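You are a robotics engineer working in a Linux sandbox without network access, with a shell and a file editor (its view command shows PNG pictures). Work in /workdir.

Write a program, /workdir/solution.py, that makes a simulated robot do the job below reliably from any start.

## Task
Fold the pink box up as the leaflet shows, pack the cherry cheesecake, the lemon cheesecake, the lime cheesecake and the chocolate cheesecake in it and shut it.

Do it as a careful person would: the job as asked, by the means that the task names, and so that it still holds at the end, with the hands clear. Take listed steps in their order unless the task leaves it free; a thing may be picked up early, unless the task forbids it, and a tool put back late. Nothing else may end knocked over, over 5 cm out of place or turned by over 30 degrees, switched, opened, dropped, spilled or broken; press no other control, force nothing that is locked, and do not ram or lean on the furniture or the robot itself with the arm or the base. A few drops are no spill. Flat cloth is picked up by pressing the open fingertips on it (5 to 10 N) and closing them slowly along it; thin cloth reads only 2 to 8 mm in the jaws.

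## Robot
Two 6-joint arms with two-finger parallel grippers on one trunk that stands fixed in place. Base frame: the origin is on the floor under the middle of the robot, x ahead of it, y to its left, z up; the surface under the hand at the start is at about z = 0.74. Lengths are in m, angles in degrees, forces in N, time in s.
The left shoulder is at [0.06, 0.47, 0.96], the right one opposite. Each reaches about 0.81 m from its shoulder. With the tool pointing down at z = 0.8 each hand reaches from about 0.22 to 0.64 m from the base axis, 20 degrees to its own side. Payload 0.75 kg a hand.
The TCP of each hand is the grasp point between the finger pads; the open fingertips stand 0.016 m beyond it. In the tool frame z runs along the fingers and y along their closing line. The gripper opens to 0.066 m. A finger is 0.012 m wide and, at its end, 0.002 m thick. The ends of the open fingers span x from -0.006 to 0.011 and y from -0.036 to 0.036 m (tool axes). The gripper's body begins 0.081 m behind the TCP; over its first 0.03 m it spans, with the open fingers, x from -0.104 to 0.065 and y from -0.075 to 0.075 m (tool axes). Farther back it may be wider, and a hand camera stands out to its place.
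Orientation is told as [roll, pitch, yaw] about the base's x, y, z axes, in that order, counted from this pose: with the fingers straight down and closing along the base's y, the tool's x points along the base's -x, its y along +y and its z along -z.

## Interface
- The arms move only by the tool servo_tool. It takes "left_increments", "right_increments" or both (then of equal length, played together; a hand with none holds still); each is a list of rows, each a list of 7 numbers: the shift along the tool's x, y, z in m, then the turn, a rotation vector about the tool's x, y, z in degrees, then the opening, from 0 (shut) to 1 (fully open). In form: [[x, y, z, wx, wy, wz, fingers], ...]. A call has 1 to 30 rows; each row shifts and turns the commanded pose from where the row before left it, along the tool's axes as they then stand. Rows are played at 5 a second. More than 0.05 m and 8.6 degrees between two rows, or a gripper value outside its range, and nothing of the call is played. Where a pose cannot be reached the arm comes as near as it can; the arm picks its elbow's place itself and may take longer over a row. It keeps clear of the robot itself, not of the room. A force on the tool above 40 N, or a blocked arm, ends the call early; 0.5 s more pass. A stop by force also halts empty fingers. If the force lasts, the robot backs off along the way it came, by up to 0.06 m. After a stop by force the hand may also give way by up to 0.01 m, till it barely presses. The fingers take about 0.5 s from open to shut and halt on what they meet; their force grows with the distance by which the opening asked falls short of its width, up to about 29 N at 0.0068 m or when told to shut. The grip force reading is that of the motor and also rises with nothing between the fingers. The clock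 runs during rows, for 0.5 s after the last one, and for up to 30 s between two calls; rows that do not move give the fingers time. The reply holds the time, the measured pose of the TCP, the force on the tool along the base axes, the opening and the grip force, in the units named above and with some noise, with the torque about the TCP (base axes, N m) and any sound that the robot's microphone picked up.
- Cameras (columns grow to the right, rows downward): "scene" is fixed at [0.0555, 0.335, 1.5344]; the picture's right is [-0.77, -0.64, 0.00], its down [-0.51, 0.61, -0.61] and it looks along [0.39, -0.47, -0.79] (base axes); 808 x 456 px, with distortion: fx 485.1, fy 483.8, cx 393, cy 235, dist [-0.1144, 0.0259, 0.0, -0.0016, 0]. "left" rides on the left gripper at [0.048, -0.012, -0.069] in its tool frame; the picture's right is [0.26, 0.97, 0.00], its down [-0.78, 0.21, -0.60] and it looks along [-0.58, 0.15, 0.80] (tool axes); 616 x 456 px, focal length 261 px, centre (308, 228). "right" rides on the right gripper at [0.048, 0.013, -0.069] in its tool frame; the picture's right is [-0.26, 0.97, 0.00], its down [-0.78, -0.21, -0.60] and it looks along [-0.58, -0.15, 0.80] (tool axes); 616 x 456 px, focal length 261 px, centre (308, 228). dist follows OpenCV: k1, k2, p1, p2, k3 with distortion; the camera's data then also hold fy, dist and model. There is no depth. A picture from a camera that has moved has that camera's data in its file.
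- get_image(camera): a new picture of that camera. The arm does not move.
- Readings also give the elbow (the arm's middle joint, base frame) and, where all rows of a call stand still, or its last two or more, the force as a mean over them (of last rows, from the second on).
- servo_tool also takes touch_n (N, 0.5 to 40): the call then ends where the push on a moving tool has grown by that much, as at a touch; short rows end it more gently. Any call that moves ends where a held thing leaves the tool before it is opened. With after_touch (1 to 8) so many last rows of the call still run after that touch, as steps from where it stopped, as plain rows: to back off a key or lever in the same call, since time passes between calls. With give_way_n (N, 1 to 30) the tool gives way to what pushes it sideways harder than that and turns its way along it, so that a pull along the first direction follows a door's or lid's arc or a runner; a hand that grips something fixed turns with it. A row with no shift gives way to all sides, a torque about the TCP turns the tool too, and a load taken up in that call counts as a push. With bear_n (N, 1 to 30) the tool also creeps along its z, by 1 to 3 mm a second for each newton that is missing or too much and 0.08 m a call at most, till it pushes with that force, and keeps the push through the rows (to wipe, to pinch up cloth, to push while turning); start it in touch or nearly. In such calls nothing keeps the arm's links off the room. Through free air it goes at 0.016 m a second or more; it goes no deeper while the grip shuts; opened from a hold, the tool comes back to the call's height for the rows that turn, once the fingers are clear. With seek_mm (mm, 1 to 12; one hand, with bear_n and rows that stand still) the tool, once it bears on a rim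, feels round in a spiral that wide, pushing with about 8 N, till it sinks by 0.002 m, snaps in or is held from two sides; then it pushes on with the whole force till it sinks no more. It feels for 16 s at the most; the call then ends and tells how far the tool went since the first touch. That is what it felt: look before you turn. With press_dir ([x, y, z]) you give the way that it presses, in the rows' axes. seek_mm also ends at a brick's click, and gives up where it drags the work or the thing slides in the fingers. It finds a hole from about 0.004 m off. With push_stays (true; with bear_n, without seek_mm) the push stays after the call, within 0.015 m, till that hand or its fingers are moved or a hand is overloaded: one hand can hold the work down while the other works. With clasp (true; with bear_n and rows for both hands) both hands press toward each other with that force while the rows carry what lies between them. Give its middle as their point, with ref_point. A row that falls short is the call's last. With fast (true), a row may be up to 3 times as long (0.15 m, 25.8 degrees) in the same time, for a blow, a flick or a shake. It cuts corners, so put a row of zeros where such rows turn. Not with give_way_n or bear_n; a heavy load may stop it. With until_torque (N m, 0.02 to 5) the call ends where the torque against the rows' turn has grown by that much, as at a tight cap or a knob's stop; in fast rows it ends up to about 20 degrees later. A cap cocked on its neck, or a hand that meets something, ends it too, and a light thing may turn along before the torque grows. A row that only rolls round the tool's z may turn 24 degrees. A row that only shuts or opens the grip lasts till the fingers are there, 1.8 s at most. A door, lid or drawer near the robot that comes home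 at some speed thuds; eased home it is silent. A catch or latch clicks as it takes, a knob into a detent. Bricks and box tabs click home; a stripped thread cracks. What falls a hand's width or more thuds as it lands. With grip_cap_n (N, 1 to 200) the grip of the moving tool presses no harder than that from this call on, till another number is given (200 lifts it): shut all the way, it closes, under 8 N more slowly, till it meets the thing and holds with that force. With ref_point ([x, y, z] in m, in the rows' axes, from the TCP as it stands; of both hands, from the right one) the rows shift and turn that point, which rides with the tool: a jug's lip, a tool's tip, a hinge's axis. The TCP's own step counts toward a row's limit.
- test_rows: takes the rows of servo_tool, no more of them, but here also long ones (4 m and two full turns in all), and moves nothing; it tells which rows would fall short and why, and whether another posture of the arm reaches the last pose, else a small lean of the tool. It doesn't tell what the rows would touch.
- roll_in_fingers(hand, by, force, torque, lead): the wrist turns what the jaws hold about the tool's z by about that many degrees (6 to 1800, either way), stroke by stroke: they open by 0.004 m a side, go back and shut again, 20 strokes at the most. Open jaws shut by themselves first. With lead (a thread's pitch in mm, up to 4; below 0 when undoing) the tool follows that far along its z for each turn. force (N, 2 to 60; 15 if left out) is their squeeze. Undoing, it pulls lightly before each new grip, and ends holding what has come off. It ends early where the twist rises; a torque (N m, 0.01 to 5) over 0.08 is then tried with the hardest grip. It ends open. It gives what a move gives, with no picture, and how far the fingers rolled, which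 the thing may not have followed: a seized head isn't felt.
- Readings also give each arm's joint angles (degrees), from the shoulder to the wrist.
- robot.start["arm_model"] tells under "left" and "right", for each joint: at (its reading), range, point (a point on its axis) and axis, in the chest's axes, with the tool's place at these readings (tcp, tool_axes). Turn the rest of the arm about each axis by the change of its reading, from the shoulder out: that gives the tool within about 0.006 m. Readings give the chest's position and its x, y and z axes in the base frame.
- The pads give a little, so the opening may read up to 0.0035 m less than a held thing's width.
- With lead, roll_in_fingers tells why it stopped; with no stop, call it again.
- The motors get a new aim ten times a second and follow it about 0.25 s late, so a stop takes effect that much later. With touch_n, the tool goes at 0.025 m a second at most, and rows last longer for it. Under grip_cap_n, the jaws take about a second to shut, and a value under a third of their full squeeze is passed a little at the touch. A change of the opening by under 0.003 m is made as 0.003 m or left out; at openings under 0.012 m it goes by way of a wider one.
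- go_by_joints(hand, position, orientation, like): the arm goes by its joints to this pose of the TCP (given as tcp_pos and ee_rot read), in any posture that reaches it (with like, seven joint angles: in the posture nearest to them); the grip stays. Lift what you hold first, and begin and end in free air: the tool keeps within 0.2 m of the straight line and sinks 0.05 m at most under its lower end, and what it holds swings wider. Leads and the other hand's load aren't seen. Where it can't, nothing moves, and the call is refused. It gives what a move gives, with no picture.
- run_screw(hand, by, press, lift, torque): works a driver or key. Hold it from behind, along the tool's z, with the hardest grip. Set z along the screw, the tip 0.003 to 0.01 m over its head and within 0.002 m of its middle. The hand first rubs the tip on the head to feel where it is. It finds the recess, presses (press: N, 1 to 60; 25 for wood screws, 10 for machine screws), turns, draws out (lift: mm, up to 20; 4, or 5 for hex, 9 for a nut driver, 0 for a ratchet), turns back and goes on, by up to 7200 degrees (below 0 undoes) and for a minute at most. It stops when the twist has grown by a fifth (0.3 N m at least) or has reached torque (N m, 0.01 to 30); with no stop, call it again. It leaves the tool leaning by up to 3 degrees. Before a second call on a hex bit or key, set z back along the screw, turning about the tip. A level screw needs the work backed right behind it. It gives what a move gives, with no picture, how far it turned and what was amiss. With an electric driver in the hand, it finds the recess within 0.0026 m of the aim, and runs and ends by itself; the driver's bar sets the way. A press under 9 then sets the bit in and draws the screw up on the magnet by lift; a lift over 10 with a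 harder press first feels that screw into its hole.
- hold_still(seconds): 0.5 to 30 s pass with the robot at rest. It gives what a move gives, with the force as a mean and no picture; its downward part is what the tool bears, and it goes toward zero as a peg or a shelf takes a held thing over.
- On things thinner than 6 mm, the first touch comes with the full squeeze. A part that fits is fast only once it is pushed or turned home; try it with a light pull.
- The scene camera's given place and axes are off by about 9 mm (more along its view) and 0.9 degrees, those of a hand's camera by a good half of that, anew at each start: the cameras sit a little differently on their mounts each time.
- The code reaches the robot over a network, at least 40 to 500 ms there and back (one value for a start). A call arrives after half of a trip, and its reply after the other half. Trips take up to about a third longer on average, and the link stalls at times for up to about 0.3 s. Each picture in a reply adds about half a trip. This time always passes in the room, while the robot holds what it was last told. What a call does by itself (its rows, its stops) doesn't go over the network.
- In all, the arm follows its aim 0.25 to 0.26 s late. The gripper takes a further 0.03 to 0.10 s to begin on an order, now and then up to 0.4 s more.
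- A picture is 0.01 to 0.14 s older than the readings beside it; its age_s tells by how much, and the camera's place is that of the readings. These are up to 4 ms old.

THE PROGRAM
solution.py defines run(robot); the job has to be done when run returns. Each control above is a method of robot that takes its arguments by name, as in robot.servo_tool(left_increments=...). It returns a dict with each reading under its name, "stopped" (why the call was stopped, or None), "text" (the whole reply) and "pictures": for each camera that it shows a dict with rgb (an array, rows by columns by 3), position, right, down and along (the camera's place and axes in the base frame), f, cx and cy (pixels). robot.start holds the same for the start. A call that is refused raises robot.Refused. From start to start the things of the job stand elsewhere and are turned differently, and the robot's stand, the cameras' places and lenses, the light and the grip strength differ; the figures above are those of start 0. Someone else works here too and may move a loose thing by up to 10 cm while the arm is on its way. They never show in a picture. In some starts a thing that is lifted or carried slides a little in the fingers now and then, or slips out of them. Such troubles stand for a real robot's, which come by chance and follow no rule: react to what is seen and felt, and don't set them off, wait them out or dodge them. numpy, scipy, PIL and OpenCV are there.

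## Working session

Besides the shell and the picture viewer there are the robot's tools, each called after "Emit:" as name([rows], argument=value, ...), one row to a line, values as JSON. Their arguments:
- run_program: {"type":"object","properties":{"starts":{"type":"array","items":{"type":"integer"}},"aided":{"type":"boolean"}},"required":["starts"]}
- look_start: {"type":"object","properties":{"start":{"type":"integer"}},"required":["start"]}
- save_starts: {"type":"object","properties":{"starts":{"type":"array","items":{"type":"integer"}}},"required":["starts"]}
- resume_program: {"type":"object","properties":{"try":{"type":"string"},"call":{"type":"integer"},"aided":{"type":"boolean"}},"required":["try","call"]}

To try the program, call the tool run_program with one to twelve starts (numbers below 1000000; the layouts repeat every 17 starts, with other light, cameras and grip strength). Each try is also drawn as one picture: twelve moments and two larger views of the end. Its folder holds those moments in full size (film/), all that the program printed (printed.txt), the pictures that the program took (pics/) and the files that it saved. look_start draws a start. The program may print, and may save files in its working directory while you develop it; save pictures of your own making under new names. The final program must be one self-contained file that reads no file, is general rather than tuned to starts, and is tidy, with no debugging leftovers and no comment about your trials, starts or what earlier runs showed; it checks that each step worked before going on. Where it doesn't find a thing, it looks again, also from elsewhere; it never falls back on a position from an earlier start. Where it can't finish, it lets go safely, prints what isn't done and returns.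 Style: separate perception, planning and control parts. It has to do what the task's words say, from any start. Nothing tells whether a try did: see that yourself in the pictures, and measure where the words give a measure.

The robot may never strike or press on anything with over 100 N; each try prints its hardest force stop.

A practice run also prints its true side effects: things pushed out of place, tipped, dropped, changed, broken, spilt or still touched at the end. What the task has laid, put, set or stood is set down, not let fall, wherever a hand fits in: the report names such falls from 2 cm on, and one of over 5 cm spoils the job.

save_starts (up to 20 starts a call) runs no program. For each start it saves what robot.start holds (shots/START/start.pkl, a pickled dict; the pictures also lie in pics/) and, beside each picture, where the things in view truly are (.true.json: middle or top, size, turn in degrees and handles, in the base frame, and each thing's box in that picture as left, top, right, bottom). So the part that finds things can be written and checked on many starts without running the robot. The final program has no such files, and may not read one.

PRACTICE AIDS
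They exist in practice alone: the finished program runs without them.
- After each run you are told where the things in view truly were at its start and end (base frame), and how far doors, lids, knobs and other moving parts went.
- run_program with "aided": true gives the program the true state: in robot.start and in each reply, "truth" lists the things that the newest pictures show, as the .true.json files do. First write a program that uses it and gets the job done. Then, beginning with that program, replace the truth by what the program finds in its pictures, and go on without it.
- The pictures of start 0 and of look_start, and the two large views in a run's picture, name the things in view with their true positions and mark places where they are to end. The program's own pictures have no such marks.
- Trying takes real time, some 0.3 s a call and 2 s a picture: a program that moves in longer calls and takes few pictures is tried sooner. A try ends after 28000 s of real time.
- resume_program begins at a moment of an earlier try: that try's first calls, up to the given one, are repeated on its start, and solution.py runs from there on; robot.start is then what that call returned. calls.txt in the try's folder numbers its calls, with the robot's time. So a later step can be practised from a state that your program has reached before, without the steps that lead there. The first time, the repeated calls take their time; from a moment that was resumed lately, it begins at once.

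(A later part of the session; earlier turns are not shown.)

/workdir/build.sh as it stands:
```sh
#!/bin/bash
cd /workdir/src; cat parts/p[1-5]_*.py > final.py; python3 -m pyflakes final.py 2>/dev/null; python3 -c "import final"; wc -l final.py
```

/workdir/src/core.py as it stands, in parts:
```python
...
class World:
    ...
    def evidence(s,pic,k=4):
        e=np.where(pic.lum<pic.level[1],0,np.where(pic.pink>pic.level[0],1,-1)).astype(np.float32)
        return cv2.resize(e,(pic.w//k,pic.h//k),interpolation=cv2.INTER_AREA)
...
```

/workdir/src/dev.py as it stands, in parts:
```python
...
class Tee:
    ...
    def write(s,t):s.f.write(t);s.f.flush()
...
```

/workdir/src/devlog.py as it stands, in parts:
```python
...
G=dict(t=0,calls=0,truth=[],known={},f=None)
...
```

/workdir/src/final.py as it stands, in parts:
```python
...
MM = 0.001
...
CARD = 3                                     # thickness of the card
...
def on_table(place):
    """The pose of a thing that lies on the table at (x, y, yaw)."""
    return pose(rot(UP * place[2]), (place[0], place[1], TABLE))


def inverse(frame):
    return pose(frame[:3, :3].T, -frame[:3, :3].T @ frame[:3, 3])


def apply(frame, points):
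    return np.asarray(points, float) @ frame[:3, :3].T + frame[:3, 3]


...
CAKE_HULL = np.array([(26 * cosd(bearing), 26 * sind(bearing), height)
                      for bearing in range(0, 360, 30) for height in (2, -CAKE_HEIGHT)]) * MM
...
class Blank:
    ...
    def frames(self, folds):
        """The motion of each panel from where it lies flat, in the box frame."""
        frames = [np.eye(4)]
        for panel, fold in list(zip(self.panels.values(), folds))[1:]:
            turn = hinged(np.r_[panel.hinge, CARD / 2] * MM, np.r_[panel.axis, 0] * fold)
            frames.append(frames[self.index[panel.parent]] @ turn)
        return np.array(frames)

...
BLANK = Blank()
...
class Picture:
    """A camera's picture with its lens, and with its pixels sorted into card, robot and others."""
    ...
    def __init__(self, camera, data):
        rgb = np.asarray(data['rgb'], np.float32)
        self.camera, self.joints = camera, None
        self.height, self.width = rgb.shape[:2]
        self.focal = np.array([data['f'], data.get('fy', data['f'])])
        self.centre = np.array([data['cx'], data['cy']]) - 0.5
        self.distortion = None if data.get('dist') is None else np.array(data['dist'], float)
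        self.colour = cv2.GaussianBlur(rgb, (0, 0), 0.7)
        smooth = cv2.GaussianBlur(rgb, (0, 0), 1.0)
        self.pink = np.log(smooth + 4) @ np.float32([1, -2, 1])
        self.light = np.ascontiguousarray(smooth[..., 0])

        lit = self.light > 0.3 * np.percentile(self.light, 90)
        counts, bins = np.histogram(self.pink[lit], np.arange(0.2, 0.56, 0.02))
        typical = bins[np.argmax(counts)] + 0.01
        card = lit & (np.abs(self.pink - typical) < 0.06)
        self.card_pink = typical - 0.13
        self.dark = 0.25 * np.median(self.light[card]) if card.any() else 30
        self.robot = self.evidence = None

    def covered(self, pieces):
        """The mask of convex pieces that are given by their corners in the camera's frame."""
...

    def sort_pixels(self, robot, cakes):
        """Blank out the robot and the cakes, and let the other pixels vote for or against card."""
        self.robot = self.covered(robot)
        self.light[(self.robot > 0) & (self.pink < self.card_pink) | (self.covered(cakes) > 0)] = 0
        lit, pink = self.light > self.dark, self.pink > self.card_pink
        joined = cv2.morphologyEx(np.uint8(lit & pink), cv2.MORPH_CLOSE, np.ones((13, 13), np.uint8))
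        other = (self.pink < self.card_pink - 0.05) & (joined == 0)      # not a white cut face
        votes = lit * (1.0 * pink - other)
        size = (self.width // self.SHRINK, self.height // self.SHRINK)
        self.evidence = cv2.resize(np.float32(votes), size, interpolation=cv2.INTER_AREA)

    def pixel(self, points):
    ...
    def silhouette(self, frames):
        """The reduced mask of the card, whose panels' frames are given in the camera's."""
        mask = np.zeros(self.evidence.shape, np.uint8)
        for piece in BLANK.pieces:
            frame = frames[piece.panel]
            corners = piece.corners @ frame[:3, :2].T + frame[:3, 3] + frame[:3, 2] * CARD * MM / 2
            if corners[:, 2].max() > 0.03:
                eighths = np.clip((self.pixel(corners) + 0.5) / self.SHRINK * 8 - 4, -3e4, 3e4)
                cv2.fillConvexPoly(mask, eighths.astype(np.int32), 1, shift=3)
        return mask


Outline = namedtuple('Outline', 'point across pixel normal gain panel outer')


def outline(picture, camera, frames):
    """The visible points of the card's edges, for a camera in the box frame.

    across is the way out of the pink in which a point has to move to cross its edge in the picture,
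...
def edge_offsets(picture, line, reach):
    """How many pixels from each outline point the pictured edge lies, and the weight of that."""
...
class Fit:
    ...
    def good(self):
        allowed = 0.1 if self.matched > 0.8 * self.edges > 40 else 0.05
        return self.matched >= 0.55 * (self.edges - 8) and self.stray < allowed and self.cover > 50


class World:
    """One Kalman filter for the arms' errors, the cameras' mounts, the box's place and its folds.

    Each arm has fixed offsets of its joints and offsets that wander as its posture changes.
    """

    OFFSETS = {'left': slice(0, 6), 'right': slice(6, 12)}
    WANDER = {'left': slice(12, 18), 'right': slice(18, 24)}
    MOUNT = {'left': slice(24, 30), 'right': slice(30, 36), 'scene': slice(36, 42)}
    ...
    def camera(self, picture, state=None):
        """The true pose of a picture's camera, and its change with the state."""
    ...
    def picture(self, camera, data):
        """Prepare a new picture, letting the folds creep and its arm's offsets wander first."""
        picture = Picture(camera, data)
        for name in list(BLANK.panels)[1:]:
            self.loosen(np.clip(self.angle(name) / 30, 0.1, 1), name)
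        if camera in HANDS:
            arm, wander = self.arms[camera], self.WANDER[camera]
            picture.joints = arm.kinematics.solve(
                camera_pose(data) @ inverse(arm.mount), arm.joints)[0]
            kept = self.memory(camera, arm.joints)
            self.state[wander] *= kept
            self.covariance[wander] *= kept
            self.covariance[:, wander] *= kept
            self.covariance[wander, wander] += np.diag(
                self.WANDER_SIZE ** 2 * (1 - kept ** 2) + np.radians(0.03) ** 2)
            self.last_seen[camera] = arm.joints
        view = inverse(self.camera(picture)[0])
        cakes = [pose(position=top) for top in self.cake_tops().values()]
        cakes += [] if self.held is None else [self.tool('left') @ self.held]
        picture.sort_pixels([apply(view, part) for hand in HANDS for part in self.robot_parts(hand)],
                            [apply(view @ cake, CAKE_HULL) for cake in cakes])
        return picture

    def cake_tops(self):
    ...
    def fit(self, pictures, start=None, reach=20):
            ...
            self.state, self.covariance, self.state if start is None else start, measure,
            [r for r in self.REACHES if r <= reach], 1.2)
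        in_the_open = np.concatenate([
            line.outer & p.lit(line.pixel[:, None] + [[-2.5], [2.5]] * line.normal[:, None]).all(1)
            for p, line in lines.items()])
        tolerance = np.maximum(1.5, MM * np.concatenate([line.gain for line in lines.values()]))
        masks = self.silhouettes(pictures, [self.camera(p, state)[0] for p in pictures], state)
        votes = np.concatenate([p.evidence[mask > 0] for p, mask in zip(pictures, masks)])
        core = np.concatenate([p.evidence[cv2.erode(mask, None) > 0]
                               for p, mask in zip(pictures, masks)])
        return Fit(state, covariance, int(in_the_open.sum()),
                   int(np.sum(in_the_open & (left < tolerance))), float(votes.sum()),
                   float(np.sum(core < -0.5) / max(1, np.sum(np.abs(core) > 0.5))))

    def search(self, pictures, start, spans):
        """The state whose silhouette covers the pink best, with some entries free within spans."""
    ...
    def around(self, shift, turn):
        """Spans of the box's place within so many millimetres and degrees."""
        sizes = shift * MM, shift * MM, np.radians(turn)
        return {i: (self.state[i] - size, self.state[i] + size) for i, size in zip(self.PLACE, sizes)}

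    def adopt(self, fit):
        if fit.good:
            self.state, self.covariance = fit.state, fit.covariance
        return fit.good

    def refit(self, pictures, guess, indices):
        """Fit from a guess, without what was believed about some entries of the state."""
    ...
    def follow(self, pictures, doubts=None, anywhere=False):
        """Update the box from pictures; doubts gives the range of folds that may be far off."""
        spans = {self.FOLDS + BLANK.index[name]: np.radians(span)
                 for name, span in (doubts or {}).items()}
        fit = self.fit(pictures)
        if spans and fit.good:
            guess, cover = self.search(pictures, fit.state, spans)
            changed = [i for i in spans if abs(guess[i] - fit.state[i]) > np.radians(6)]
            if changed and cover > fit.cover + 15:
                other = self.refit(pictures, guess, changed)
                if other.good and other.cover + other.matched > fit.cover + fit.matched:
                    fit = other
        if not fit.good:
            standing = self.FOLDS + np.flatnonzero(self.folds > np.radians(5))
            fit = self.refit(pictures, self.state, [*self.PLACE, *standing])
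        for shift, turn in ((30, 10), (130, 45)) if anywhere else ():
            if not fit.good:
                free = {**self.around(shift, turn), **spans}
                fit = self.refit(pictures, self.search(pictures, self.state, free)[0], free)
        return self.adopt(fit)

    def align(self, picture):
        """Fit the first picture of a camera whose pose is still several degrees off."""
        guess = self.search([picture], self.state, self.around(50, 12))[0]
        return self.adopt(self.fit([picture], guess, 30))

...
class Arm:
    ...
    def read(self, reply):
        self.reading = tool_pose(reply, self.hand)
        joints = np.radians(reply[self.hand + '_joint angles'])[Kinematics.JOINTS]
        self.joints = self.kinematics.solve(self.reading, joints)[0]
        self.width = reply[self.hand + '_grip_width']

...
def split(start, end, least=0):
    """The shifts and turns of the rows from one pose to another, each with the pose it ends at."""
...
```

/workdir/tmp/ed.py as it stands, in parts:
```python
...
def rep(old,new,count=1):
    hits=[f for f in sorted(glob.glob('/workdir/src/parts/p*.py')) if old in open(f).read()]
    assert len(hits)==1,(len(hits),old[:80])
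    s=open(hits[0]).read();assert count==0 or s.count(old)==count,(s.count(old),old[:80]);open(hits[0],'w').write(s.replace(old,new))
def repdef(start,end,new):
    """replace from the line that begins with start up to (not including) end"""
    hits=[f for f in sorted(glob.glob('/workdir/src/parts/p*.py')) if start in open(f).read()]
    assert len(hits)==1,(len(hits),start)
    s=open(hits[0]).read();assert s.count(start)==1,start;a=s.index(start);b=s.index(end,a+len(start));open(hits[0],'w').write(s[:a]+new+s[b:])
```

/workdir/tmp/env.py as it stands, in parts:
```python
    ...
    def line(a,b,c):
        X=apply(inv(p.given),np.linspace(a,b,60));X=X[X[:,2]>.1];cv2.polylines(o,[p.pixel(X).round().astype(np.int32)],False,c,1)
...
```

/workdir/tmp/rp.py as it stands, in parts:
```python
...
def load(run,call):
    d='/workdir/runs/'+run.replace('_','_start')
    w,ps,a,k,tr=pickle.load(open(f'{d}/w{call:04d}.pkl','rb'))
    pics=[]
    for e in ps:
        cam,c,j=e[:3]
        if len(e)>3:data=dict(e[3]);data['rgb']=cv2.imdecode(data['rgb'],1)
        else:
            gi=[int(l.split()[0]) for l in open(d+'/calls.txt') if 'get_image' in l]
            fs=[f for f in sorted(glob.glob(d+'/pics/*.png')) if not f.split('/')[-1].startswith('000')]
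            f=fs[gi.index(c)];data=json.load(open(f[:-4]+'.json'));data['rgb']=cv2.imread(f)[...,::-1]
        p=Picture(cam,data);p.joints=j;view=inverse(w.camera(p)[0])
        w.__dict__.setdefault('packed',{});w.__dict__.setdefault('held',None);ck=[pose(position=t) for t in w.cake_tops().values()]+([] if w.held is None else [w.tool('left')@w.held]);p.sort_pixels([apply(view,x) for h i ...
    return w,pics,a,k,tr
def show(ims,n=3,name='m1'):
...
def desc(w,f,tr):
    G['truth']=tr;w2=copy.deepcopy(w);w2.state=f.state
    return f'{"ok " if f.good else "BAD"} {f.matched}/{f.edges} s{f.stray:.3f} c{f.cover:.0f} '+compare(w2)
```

View /workdir/tmp/m1.png

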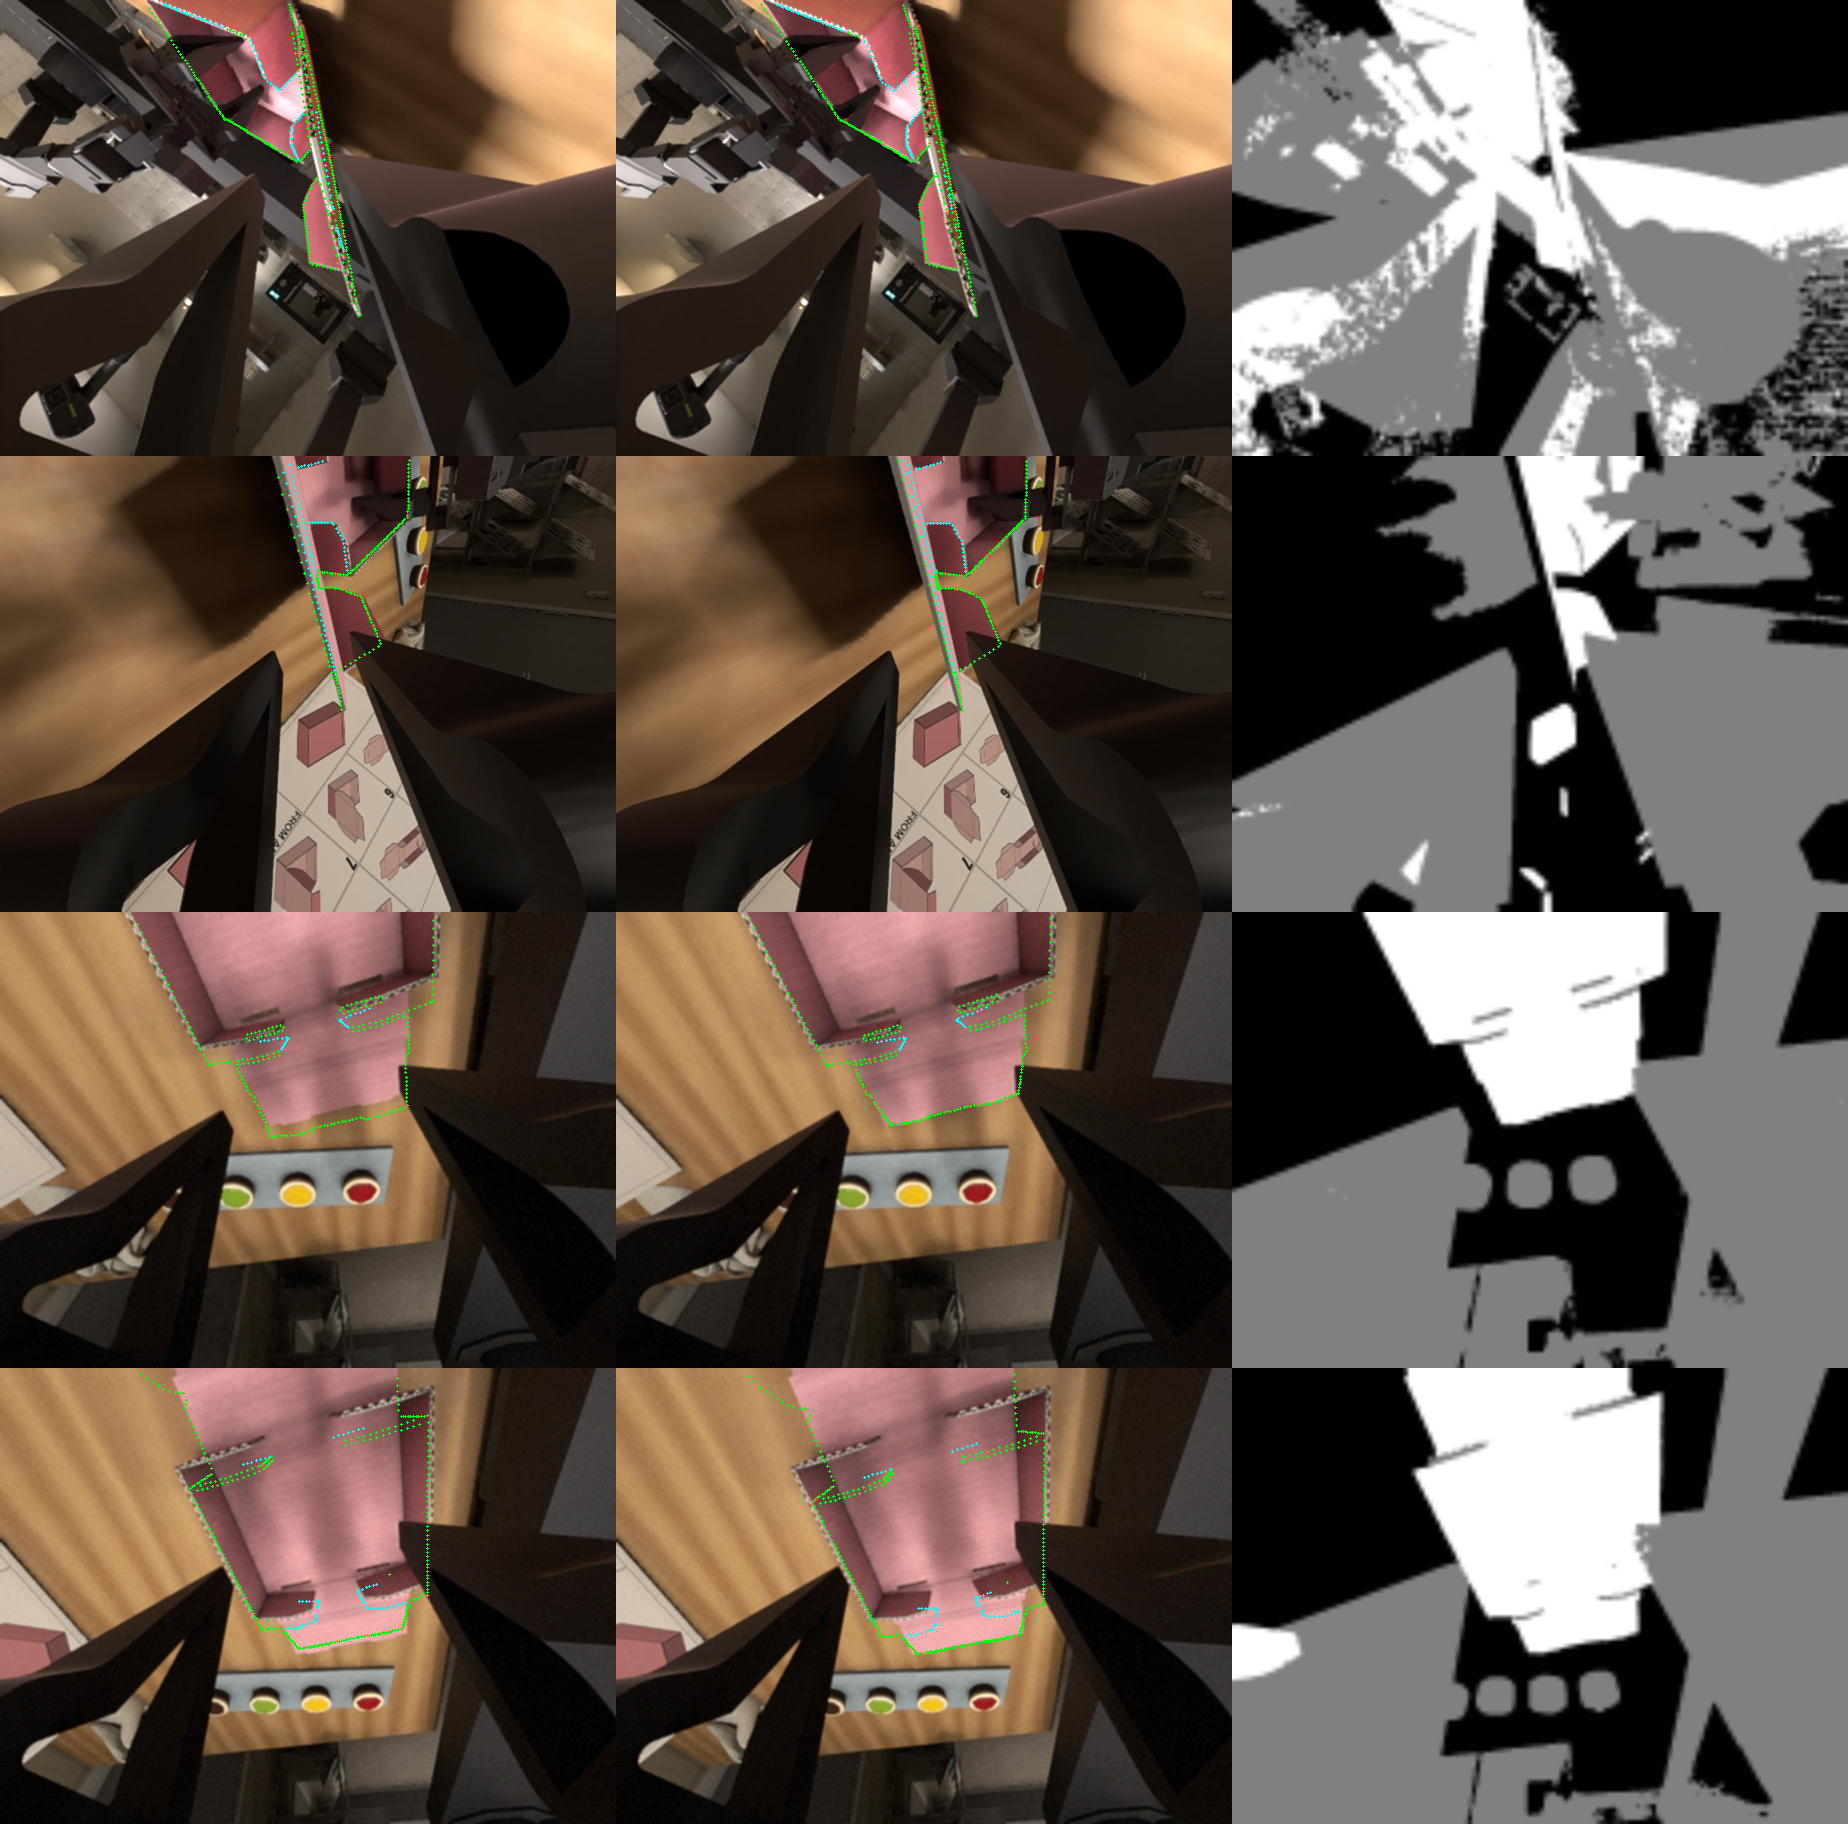

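```bash
cd /workdir; sed -n 1,75p src/parts/p3_planning.py; grep -n "^class Planner" src/parts/p3_planning.py; sed -n '/^Stage/,$p' src/parts/p3_planning.py
```

```text
# ==================================================================================================
# Planning: the hands' waypoints in the box frame, where to put the box, and routes through the air
# ==================================================================================================

@dataclass
class Key:
    """A waypoint of a hand.

    width is the opening asked for (None keeps it). The tool pushes with force at the point at,
    given in tool axes from between the fingertips. The way to the key takes at least so many rows.
    """
    pose: np.ndarray
    width: float = None
    force: tuple = (0, 0, 0)
    at: tuple = (0, 0, 0)
    rows: int = 0

    @property
    def tip(self):
        return apply(self.pose, TIP)

    @property
    def wrench(self):
        lever = self.pose[:3, :3] @ (TIP + np.multiply(self.at, MM))
        return np.r_[self.force, np.cross(lever, self.force)]

    def on(self, frame):
        return replace(self, pose=frame @ self.pose, force=frame[:3, :3] @ self.force)

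    def shifted(self, *shift):
        return replace(self, pose=pose(position=np.multiply(shift, MM)) @ self.pose)

    def raised(self, height):
        return self.shifted(0, 0, height)

    def backed(self, distance):
        return replace(self, pose=self.pose @ pose(position=(0, 0, -distance * MM)))

    def jaws(self, width, rows=0):
        return replace(self, width=width, rows=rows)

    def pressing(self, newtons):
        return replace(self, force=-newtons * UP)


def tool_key(point, along, across, width=None, force=(0, 0, 0), at=(0, 0, 0)):
    """The key with fingers along one way, jaws across another, and the tool's point at on a point."""
    z = unit(along)
    x = unit(np.cross(across, z))
    axes = np.c_[x, np.cross(z, x), z]
    position = np.multiply(point, MM) - axes @ (TIP + np.multiply(at, MM))
    return Key(pose(axes, position), width, force, at)


def leaning(point, tilt, heading=90, **more):
    """The key with level jaws and fingers that point down and, by tilt, towards a heading."""
    way = np.array([cosd(heading), sind(heading), 0])
    return tool_key(point, way * sind(tilt) - UP * cosd(tilt), np.cross(UP, way), **more)


LOWER, MIDDLE, UPPER = -1, 0, 1


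def straddling(y, z, tilt, width, finger=MIDDLE, push=(0, 0), squeeze=0, x=0):
    """The key with jaws in the box's lengthwise plane, and one fingertip or their middle at y, z."""
    return tool_key((x, y, z), (0, sind(tilt), -cosd(tilt)), (0, -cosd(tilt), -sind(tilt)),
                    width - squeeze, (0, *push), (0, -finger * width / 2, 0))


def card_point(name, x, y, z, **degrees):
    """Where a point of the flat blank is once it is folded."""
    return apply(BLANK.frame(name, **degrees), np.array([x, y, z]) * MM) / MM

398:class Planner:
Stage = namedtuple('Stage', 'wish folds needs')


def make_stages():
    """For each stage: the best place for the box, its folds, and what the hands have to reach.

    A need is a hand with a list of options, each a list of keys.
    """
    flat = BLANK.folds()
    sides = BLANK.folds(side_l=82, side_r=82)
    ears = BLANK.folds(sides, **dict.fromkeys(EARS, 88))
    raised = BLANK.folds(ears, front=33, inner=20)
    tray = BLANK.folds(ears, front=90, top=80, inner=100)
    back = BLANK.folds(tray, back=35, lid=10)
    scoop, pin = front_scoop(), ('right', [BASE_PINS['right']])

    def pinches(name):
        return 'right', [CREASES[name].extremes()]

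    def twists(names, folds):
        return [('right', [TWISTS[name].extremes(folds)]) for name in names]

    def any_of(keys):
        return 'left', [[key] for key in keys]

    rolls = ('left', [[part[-1] for part in front_roll(tilt)] for tilt in (30, 34)])
    front_needs = [('left', [scoop[0] + scoop[1]]), pinches('inner'), pin]
    ear_needs = [any_of(keys) for keys in FRONT_PINS.values()] + twists(EARS, sides)
    spots = [any_of(on_cake(spot_top(spot), tilt, 90, 55) for tilt in (10, most_tilt(spot)))
             for spot in SPOTS]
    return {
        'side_l': Stage((405, -190, 180), flat, [pinches('side_l')]),
        'side_r': Stage((395, -190, 180), flat, [pinches('side_r')]),
        'ears': Stage((365, -180, 183), sides, ear_needs),
        'front': Stage((365, -180, 183), ears, front_needs),
        'roll': Stage((365, -180, 183), raised, [rolls, pin]),
        'lock': Stage((360, -118, 183), tray, [
            ('left', [wall_lever(3)[0]]), ('right', [[on_ridge(-76, 55)]])]),
        'back': Stage((355, -118, 185), tray, [
            ('left', [[on_wall(22, 25), on_wall(85, 36), on_wall(22, 25).on(tipped(TIPPING))]]),
            ('right', [[beyond_flap(345, 30), under_flap(35, 5), under_flap(91, 30)]])]),
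        'wings': Stage((355, -118, 185), back,
                       [any_of(BASE_PINS['left'])] + twists(WINGS + ('flap',), back)),
        'pack': Stage((325, -95, 183), back, spots + [
            ('left', [[on_flap(23, 55, 30), on_flap(12, 100), on_lid(0, 3, 32)]]),
            ('left', [[on_front_edge(90), on_front_edge(52)]]),
            ('right', [[behind(290, 35, OPEN), behind_lid(90, 10, 128), behind_lid(90, 67, 62),
                        behind(84, 38, OPEN)]])])}


STAGES = make_stages()


class Planner:
    """Answers what the arms can reach and what is in their way."""

    LONGEST = 0.59                           # from the shoulder to the wrist
    LEAST_SLACK = -0.012                     # what the margins can give up in need
    STAND = (-0.3, -0.6, 0), (0.18, 0.6, 0.833)
    SIDEWAYS = 0.62                          # beyond the stand's ends there may be a wall

    def __init__(self, world):
        self.world, self.arms = world, world.arms

    def joints(self, hand, tool, near):
        """The readings at which the tool truly has a pose."""
        joints, error = self.arms[hand].kinematics.solve(tool, near + self.world.offsets(hand, near))
        if error > 2e-3:
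            raise Unreachable(f'the {hand} hand cannot reach {tool[:3, 3].round(2)}')
        return joints - self.world.offsets(hand, joints)

    def posture(self, hand, tool):
        """The readings for a pose, with the forearm unrolled as far as can be."""
        found = []
        for roll in (0, -2.1, 2.1):
            try:
                found.append(self.joints(hand, tool, np.r_[self.arms[hand].joints[:3], 0, 1.2, roll]))
            except Unreachable:
                continue
            if abs(found[-1][3]) < 1.5:
                break
        if not found:
            raise Unreachable(f'the {hand} hand cannot reach {tool[:3, 3].round(2)}')
        return min(found, key=lambda joints: abs(joints[3]))

    def spare_stretch(self, hand, keys):
        return self.LONGEST - max(norm(self.arms[hand].kinematics.stretch(k.pose)) for k in keys)

    def spare_reach(self, hand, keys):
        """What the arm has to spare on its way through keys, as a length; below 0 if too little."""
        kinematics, spare = self.arms[hand].kinematics, self.spare_stretch(hand, keys)
        if spare < self.LEAST_SLACK:
            return spare
        try:
            joints = self.posture(hand, keys[0].pose)
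            for key in keys:
                joints = self.joints(hand, key.pose, joints)
                play = np.minimum(joints - kinematics.low, kinematics.high - joints).min()
                straight_wrist = abs(joints[4]) - np.radians(9)
                spare = min(spare, 0.2 * (min(play, straight_wrist) - np.radians(5)))
        except Unreachable:
            return -1
        return spare

    def room(self, points, cakes=None):
        """How far points keep from the stand, the walls, the board and the cakes outside the box."""
        gaps = [cuboid_gap(points, *self.STAND), self.SIDEWAYS - np.abs(points[:, 1])]
        if self.world.board is not None:
            half = np.array(BOARD_SIZE) * MM * [0.5, 0.5, 1]
            gaps.append(cuboid_gap(apply(inverse(on_table(self.world.board)), points), -half, half))
        if cakes is None:
            cakes = [top for top in self.world.cakes.values()
                     if norm(top[:2] - self.world.place[:2]) > 0.085]
        for top in cakes:
            beyond = np.c_[norm(points[:, :2] - top[:2]) - CAKE_RADIUS * MM, points[:, 2] - top[2]]
            gaps.append(norm(np.maximum(beyond, 0)) + np.minimum(beyond.max(1), 0))
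        return np.min(gaps)

    def hand_points(self, hand, key):
        width = self.arms[hand].width / MM if key.width is None else key.width
        return apply(key.pose, hand_shape(hand, 2 * round(width / 2))[0])

    def slack(self, hand, keys, box, floor):
        """What is to spare, in reach and in room, for keys in a box frame; exact above a floor."""
        keys = [key.on(box) for key in keys]
        slack = self.spare_stretch(hand, keys)
        for key in keys:
            if slack > floor:
                slack = min(slack, self.room(self.hand_points(hand, key)) - 0.004)
        return min(slack, self.spare_reach(hand, keys)) if slack > floor else slack

    def choose(self, hand, options, box, enough=0.006, floor=-np.inf):
        """The index of the first list of keys with enough slack, else of the one with the most."""
        slacks = []
        for keys in options:
            slacks.append(self.slack(hand, keys, box, max([floor] + slacks)))
            if slacks[-1] >= enough:
                break
        return int(np.argmax(slacks)), max(slacks)

    def pick(self, hand, keys):
        """The best of several keys for the box as it lies."""
        return keys[self.choose(hand, [[key] for key in keys], self.world.box)[0]]

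    def station(self, names, places, enough=0.012):
        """The first place with enough slack for some stages, else the best; and its slack.

        Only places count that the box can be slid to.
        """
        def card_room(rim, place):
            return self.room(apply(on_table(place), rim)) - 0.004

        def need_slack(hand, options, place):
            return self.choose(hand, options, on_table(place), enough, best + 0.001)[1]

        def rim_of(folds):
            return BLANK.rim_points(BLANK.frames(folds))[::3]

        stages, now, rim = [STAGES[name] for name in names], self.world.place, rim_of(self.world.folds)
        tests = [functools.partial(card_room, rim_of(stage.folds)) for stage in stages]
        tests += [functools.partial(need_slack, *need) for stage in stages for need in stage.needs]
        least_room = min(card_room(rim, now) - 0.002, 0)
        best, found = self.LEAST_SLACK, None
        for place in places:
            slack = np.inf
            for test in tests:
                slack = min(slack, test(place))
                if slack <= best + 0.001:
                    tests.insert(0, tests.pop(tests.index(test)))
                    break
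            else:
                if all(card_room(rim, p) > least_room for p in np.linspace(now, place, 5)):
                    best, found = slack, place
            if best >= enough:
                break
        return found, best

    def suits(self, name):
        return self.station([name], [self.world.place], 0.002)[1] >= 0.002

    def can_slide(self, hand, key, place):
        """Whether a hand can keep a hold on the box from where it lies to a place."""
        keys = [k.on(box) for box in (self.world.box, on_table(place)) for k in (key.backed(60), key)]
        return self.slack(hand, keys, np.eye(4), self.LEAST_SLACK) > -0.004

    def places_near(self, name, turning=True):
        """Places for the box about a stage's best one, the nearest first."""
        steps = itertools.product(range(-45, 46, 15), range(-120, 37, 12),
                                  range(-21, 22, 7) if turning else [0])
        ordered = sorted(steps, key=lambda step: norm(np.multiply(step, (1, 1, 3))))
        places = (np.array(ordered) + STAGES[name].wish) * [MM, MM, np.radians(1)]
        yaw = self.world.place[2]
        places[:, 2] = yaw + turning * ((places[:, 2] - yaw + np.pi) % (2 * np.pi) - np.pi)
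        return places

    def places_ahead(self, name):
        """Places towards the box's front: straight on if possible, and near a stage's best one."""
        def cost(place, aside, turn):
            return norm(place[:2] / MM - STAGES[name].wish[:2]) / 10 + abs(aside) + 3 * abs(turn)

        found = []
        for ahead, aside, turn in itertools.product(range(20, 150, 8), (0, 20, -20), (0, 8, -8, 16)):
            place = self.world.place + self.world.box[:3, :3] @ [aside * MM, -ahead * MM, np.radians(turn)]
            found.append((cost(place, aside, turn), place))
        return [place for _, place in sorted(found, key=lambda entry: entry[0])]

    def clearance(self, hand, key, frames):
        """How far a hand at a key keeps from the card, the other hand and everything else."""
        points, other = self.hand_points(hand, key), HANDS[hand == 'left']
        return min(self.room(points), points[:, 2].min() - TABLE,
                   BLANK.gap(frames, apply(inverse(self.world.box), points)).min(),
                   hand_gap(points, other, self.world.tool(other), self.arms[other].width).min())

    def crossing(self, hand, start, end, level):
        """Keys across from start to end at a level, the wrist turning the way its range allows."""
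        start, end = (key.raised(max(0, level - key.tip[2]) / MM) for key in (start, end))
        first = self.joints(hand, start.pose, self.arms[hand].aim)
        last = self.posture(hand, end.pose)
        count = int(max(np.abs(last - first).max() / 0.35, norm(end.tip - start.tip) / 0.06)) + 1
        keys, joints = [start], first
        for part in np.arange(1, count + 1) / count:
            between = first + part * (last - first)
            axes = self.arms[hand].kinematics.forward(
                between + self.world.offsets(hand, between))[:3, :3]
            tip = start.tip + part * (end.tip - start.tip)
            keys.append(Key(pose(axes, tip - axes @ TIP), end.width))
            joints = self.joints(hand, keys[-1].pose, joints)
        return keys

    def route(self, hand, start, end, lowest=0):
        """Keys up, across and down to a key, on the lowest level at which the way is clear."""
        frames = BLANK.frames(self.world.folds)
        wanted = min([0.025] + [self.clearance(hand, key, frames) - 0.002 for key in (start, end)])
        best, found = -np.inf, None
        bottom = max(min(start.tip[2], end.tip[2]), TABLE + lowest * MM)
        for level in np.arange(bottom, max(bottom + 0.01, TABLE + 0.33), 0.025):
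            try:
                keys = self.crossing(hand, start, end, level)
            except Unreachable:
                continue
            gap = np.inf
            for a, b in zip(keys, keys[1:]):
                half = Key(a.pose, b.width).shifted(*(b.tip - a.tip) / 2 / MM)
                gap = min(gap, self.clearance(hand, half, frames), self.clearance(hand, b, frames))
                if gap <= best:
                    break
            if gap > best:
                best, found = gap, keys
            if best >= wanted:
                break
        if found is None or best < min(0, wanted - 0.01):
            raise Unreachable(f'the {hand} hand has no clear way to {end.tip.round(2)}')
        return found + [end]

    def cake_grasp(self, flavour, least_tilt):
        """The tilt, the heading and the opening with which the left hand best takes a cake."""
        others, frames = self.world.cake_tops(), BLANK.frames(self.world.folds)
        top = others.pop(flavour)
        outward = np.degrees(np.arctan2(*(top - self.arms['left'].kinematics.shoulder)[1::-1]))
        best, found = -0.003, None
        for width, turn in itertools.product((OPEN, 56), (0, 20, -20, 45, -45, 70, -70, 90, -90)):
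            for tilt in [*range(least_tilt, 56, 3), *range(least_tilt - 6, -1, -6)]:
                key = on_cake(top, tilt, outward + turn, width)
                if self.spare_reach('left', [key, key.raised(70)]) < 0:
                    continue
                points = self.hand_points('left', key)
                gap = min(self.room(points[points[:, 2] > top[2] - 0.008], others.values()),
                          BLANK.gap(frames, apply(inverse(self.world.box), points)).min())
                if gap > 0.003:
                    return tilt, outward + turn, width
                if gap > best:
                    best, found = gap, (tilt, outward + turn, width)
                break
        if found is None:
            raise Unreachable(f'the {flavour} cheesecake is out of reach')
        return found

    def spot_tilt(self, spot):
        """The least tilt with which the left hand reaches a spot in the box."""
        for tilt in range(0, most_tilt(spot), 2):
            key = on_cake(spot_top(spot), tilt, 90).on(self.world.box)
            if self.spare_reach('left', [key, key.raised(70)]) > 0.002:
                return tilt
        return most_tilt(spot)
```

```bash
cd /workdir/tmp; cat ed.py; cp -r ../src/parts parts_062; cat > e1.py <<'E'
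from ed import *
rep('''        self.light = np.ascontiguousarray(smooth[..., 0])

        lit = self.light > 0.3 * np.percentile(self.light, 90)
        counts, bins = np.histogram(self.pink[lit], np.arange(0.2, 0.56, 0.02))
        typical = bins[np.argmax(counts)] + 0.01
        card = lit & (np.abs(self.pink - typical) < 0.06)
        self.card_pink = typical - 0.13
        self.dark = 0.25 * np.median(self.light[card]) if card.any() else 30
        self.robot = self.evidence = None
''','''        self.light = np.ascontiguousarray(smooth[..., 0])
        self.reduced = (self.width // self.SHRINK, self.height // self.SHRINK)
        self.card_pink = self.dark = self.robot = self.evidence = None
''')
rep('''    def sort_pixels(self, robot, cakes):
        """Blank out the robot and the cakes, and let the other pixels vote for or against card."""
        self.robot = self.covered(robot)
''','''    def gauge(self, frames):
        """Find how pink and how bright the card is, mainly where its panels are expected."""
        expected = cv2.resize(self.silhouette(frames), (self.width, self.height))
        lit = (self.light > 0.3 * np.percentile(self.light, 90)) & (self.robot == 0)
        counts, bins = np.histogram(self.pink[lit], np.arange(0.2, 0.56, 0.02),
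                                    weights=1.0 + 10 * expected[lit])
        typical = bins[np.argmax(counts)] + 0.01
        card = lit & (np.abs(self.pink - typical) < 0.06)
        self.card_pink = typical - 0.13
        self.dark = 0.25 * np.median(self.light[card]) if card.any() else 30

    def sort_pixels(self, robot, cakes, frames):
        """Blank out the robot and the cakes, and let the other pixels vote for or against card."""
        self.robot = self.covered(robot)
        self.gauge(frames)
''')
rep('''        size = (self.width // self.SHRINK, self.height // self.SHRINK)
        self.evidence = cv2.resize(np.float32(votes), size, interpolation=cv2.INTER_AREA)
''','''        self.evidence = cv2.resize(np.float32(votes), self.reduced, interpolation=cv2.INTER_AREA)
''')
rep('''        mask = np.zeros(self.evidence.shape, np.uint8)
''','''        mask = np.zeros(self.reduced[::-1], np.uint8)
''')
rep('''                cv2.fillConvexPoly(mask, eighths.astype(np.int32), 1, shift=3)
        return mask
''','''                cv2.fillConvexPoly(mask, eighths.astype(np.int32), 1, shift=3)
        return mask

    def core(self, mask, line):
        """The votes within a silhouette, away from its border and from the cut faces on a line."""
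        mask = cv2.erode(mask, None)
        for (x, y), radius in zip(line.pixel / self.SHRINK, line.gain * CARD * MM / self.SHRINK):
            cv2.circle(mask, (int(x), int(y)), int(radius), 0, -1)
        return self.evidence[mask > 0]
''')
rep('''        core = np.concatenate([p.evidence[cv2.erode(mask, None) > 0]
                               for p, mask in zip(pictures, masks)])
''','''        core = np.concatenate([p.core(mask, lines[p]) for p, mask in zip(pictures, masks)])
''')
rep('''            self.last_seen[camera] = arm.joints
        view = inverse''','''            self.last_seen[camera] = arm.joints
        self.sort_pixels(picture)
        return picture

    def sort_pixels(self, picture):
        view = inverse''')
rep('''                            [apply(view @ cake, CAKE_HULL) for cake in cakes])
        return picture
''','''                            [apply(view @ cake, CAKE_HULL) for cake in cakes],
                            view @ self.box @ BLANK.frames(self.folds))
''')
rep('''        return self.matched >= 0.55 * (self.edges - 8) and self.stray < allowed and self.cover > 50
''','''        return self.matched >= 0.55 * (self.edges - 8) and self.stray < allowed and self.cover > 50

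    @property
    def sure(self):
        return self.good and self.matched >= 0.8 * (self.edges - 8)

    def or_else(self, other, lead):
        """This fit, unless another good one is the only good one or has a lead over it."""
        ahead = other.cover + other.matched > self.cover + self.matched + lead
        return other if other.good and (ahead or not self.good) else self
''')
repdef('''        fit = self.fit(pictures)
        if spans and fit.good:''','''    def align(''','''        fit = self.fit(pictures)
        if spans and fit.good:
            guess, cover = self.search(pictures, fit.state, spans)
            changed = [i for i in spans if abs(guess[i] - fit.state[i]) > np.radians(6)]
            if changed and cover > fit.cover + 15:
                fit = fit.or_else(self.refit(pictures, guess, changed), 0)
        free = [*self.PLACE, *self.FOLDS + np.flatnonzero(np.abs(self.folds) > np.radians(5))]
        if not (fit.sure if anywhere else fit.good):
            fit = fit.or_else(self.refit(pictures, self.state, free), 25)
        for enough, shift, turn in (('sure', 30, 10), ('good', 130, 45)) if anywhere else ():
            if not getattr(fit, enough):
                spans.update(self.around(shift, turn))
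                guess = self.search(pictures, self.state, spans)[0]
                fit = fit.or_else(self.refit(pictures, guess, {*free, *spans}), 25)
        return self.adopt(fit)

''')
E
python3 e1.py; ../build.sh
python3 - <<'E'
import re
s=open('/workdir/tmp/rp.py').read()
i=s.index("        p=Picture(cam,data)");j=s.index("    return w,pics")
s=s[:i]+"        p=Picture(cam,data);p.joints=j;w.__dict__.setdefault('packed',{});w.__dict__.setdefault('held',None);w.sort_pixels(p);pics.append(p)\n"+s[j:]
open('/workdir/tmp/rp.py','w').write(s)
E
cat > q2.py <<'E'
from rp import *
import re
old=World.adopt
def ad(s,f):G['fit']=f;return old(s,f)
World.adopt=ad
for spec in sys.argv[1:]:
    run,cs=spec.split(':')
    for c in cs.split(','):
        w,ps,a,k,tr=load(run,int(c));t=time.time();w0=copy.deepcopy(w);w.follow(ps,*a,**k)
        print(run,c,'pink %.2f'%ps[0].card_pink,desc(w0,G['fit'],tr),'%.1fs'%(time.time()-t))
E
python3 q2.py 062_29:300 062_27:376 062_22:248,254,276 061_18:303 061_24:79 061_31:79,303 2>&1 | cut -c1-220
```

```text
import sys,glob
def rep(old,new,count=1):
    hits=[f for f in sorted(glob.glob('/workdir/src/parts/p*.py')) if old in open(f).read()]
    assert len(hits)==1,(len(hits),old[:80])
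    s=open(hits[0]).read();assert count==0 or s.count(old)==count,(s.count(old),old[:80]);open(hits[0],'w').write(s.replace(old,new))
def repdef(start,end,new):
    """replace from the line that begins with start up to (not including) end"""
    hits=[f for f in sorted(glob.glob('/workdir/src/parts/p*.py')) if start in open(f).read()]
    assert len(hits)==1,(len(hits),start)
    s=open(hits[0]).read();assert s.count(start)==1,start;a=s.index(start);b=s.index(end,a+len(start));open(hits[0],'w').write(s[:a]+new+s[b:])
2595 final.py
062_29 300 pink 0.28 BAD 98/207 s0.000 c967 E[328 -119 192] sR89 sL90 bR92 bL90 fR90 fL90 wR92 F90 T76 I102 B38 L5 | T[327 -115 192] 0.4s
062_27 376 pink 0.28 ok  87/116 s0.002 c593 E[329 -133 192] sR88 sL89 bR91 bL90 fR90 fL90 wR95 wL96 F90 T76 I102 B41 | T[328 -128 192] OFF P-7 0.1s
062_22 248 pink 0.24 ok  185/210 s0.000 c2595 E[321 -235 184] sR83 sL82 bR90 bL90 fR87 fL87 I5 | T[319 -233 183] 0.4s
062_22 254 pink 0.24 ok  168/229 s0.000 c3310 E[320 -231 183] sR82 sL82 bR85 bL85 fR90 fL88 I3 | T[319 -233 183] OFF bL90 bR89 1.3s
062_22 276 pink 0.24 ok  208/249 s0.000 c3302 E[323 -219 183] sR82 sL82 bR89 bL89 fR86 fL85 I11 | T[321 -220 183] 0.3s
061_18 303 pink 0.20 ok  87/145 s0.010 c536 E[327 -121 192] sR88 sL89 bR91 bL91 fR90 fL90 wR94 wL95 F90 T76 I102 B35 L10 P-6 | T[330 -117 192] 0.1s
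061_24 79 pink 0.28 ok  165/175 s0.000 c3696 E[324 -175 175] sL83 | T[323 -176 174] 0.4s
Traceback (most recent call last):
  File "/workdir/tmp/q2.py", line 9, in <module>
    w,ps,a,k,tr=load(run,int(c));t=time.time();w0=copy.deepcopy(w);w.follow(ps,*a,**k)
                ~~~~^^^^^^^^^^^^
  File "/workdir/tmp/rp.py", line 8, in load
    w,ps,a,k,tr=pickle.load(open(f'{d}/w{call:04d}.pkl','rb'))
                            ~~~~^^^^^^^^^^^^^^^^^^^^^^^^^^^^^
FileNotFoundError: [Errno 2] No such file or directory: '/workdir/runs/061_start31/w0079.pkl'
```

```bash
cd /workdir/tmp; cat > q3.py <<'E'
from rp import *
w,ps,a,k,tr=load('062_29',300);p=ps[0]
f=w.fit(ps);st=f.state
L=outline(p,inverse(on_table(st[w.PLACE]))@w.camera(p,st)[0],BLANK.frames(st[w.FOLDS:]))
off,wt=edge_offsets(p,L,2.5)
z=3;o=cv2.resize(np.clip(p.colour[...,::-1]*1.15,0,255).astype(np.uint8),None,fx=z,fy=z)
for uv,ou,of,ww,g in zip(L.pixel,L.outer,off,wt,L.gain):
    if ou:cv2.circle(o,tuple(((uv+.5)*z-.5).round().astype(int).tolist()),2,(0,255,0) if ww>0 and abs(of)<max(1.5,g*1e-3) else (255,0,0) if ww==0 else (0,0,255),-1)
pk=cv2.resize(cv2.cvtColor(np.uint8(np.clip(p.pink*400+50,0,255)),cv2.COLOR_GRAY2BGR),None,fx=z,fy=z)
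cv2.imwrite('m1.png',np.hstack([o[:1000,400:1150],pk[:1000,400:1150]]))
E
python3 q3.py
```

```text
(no output)
```

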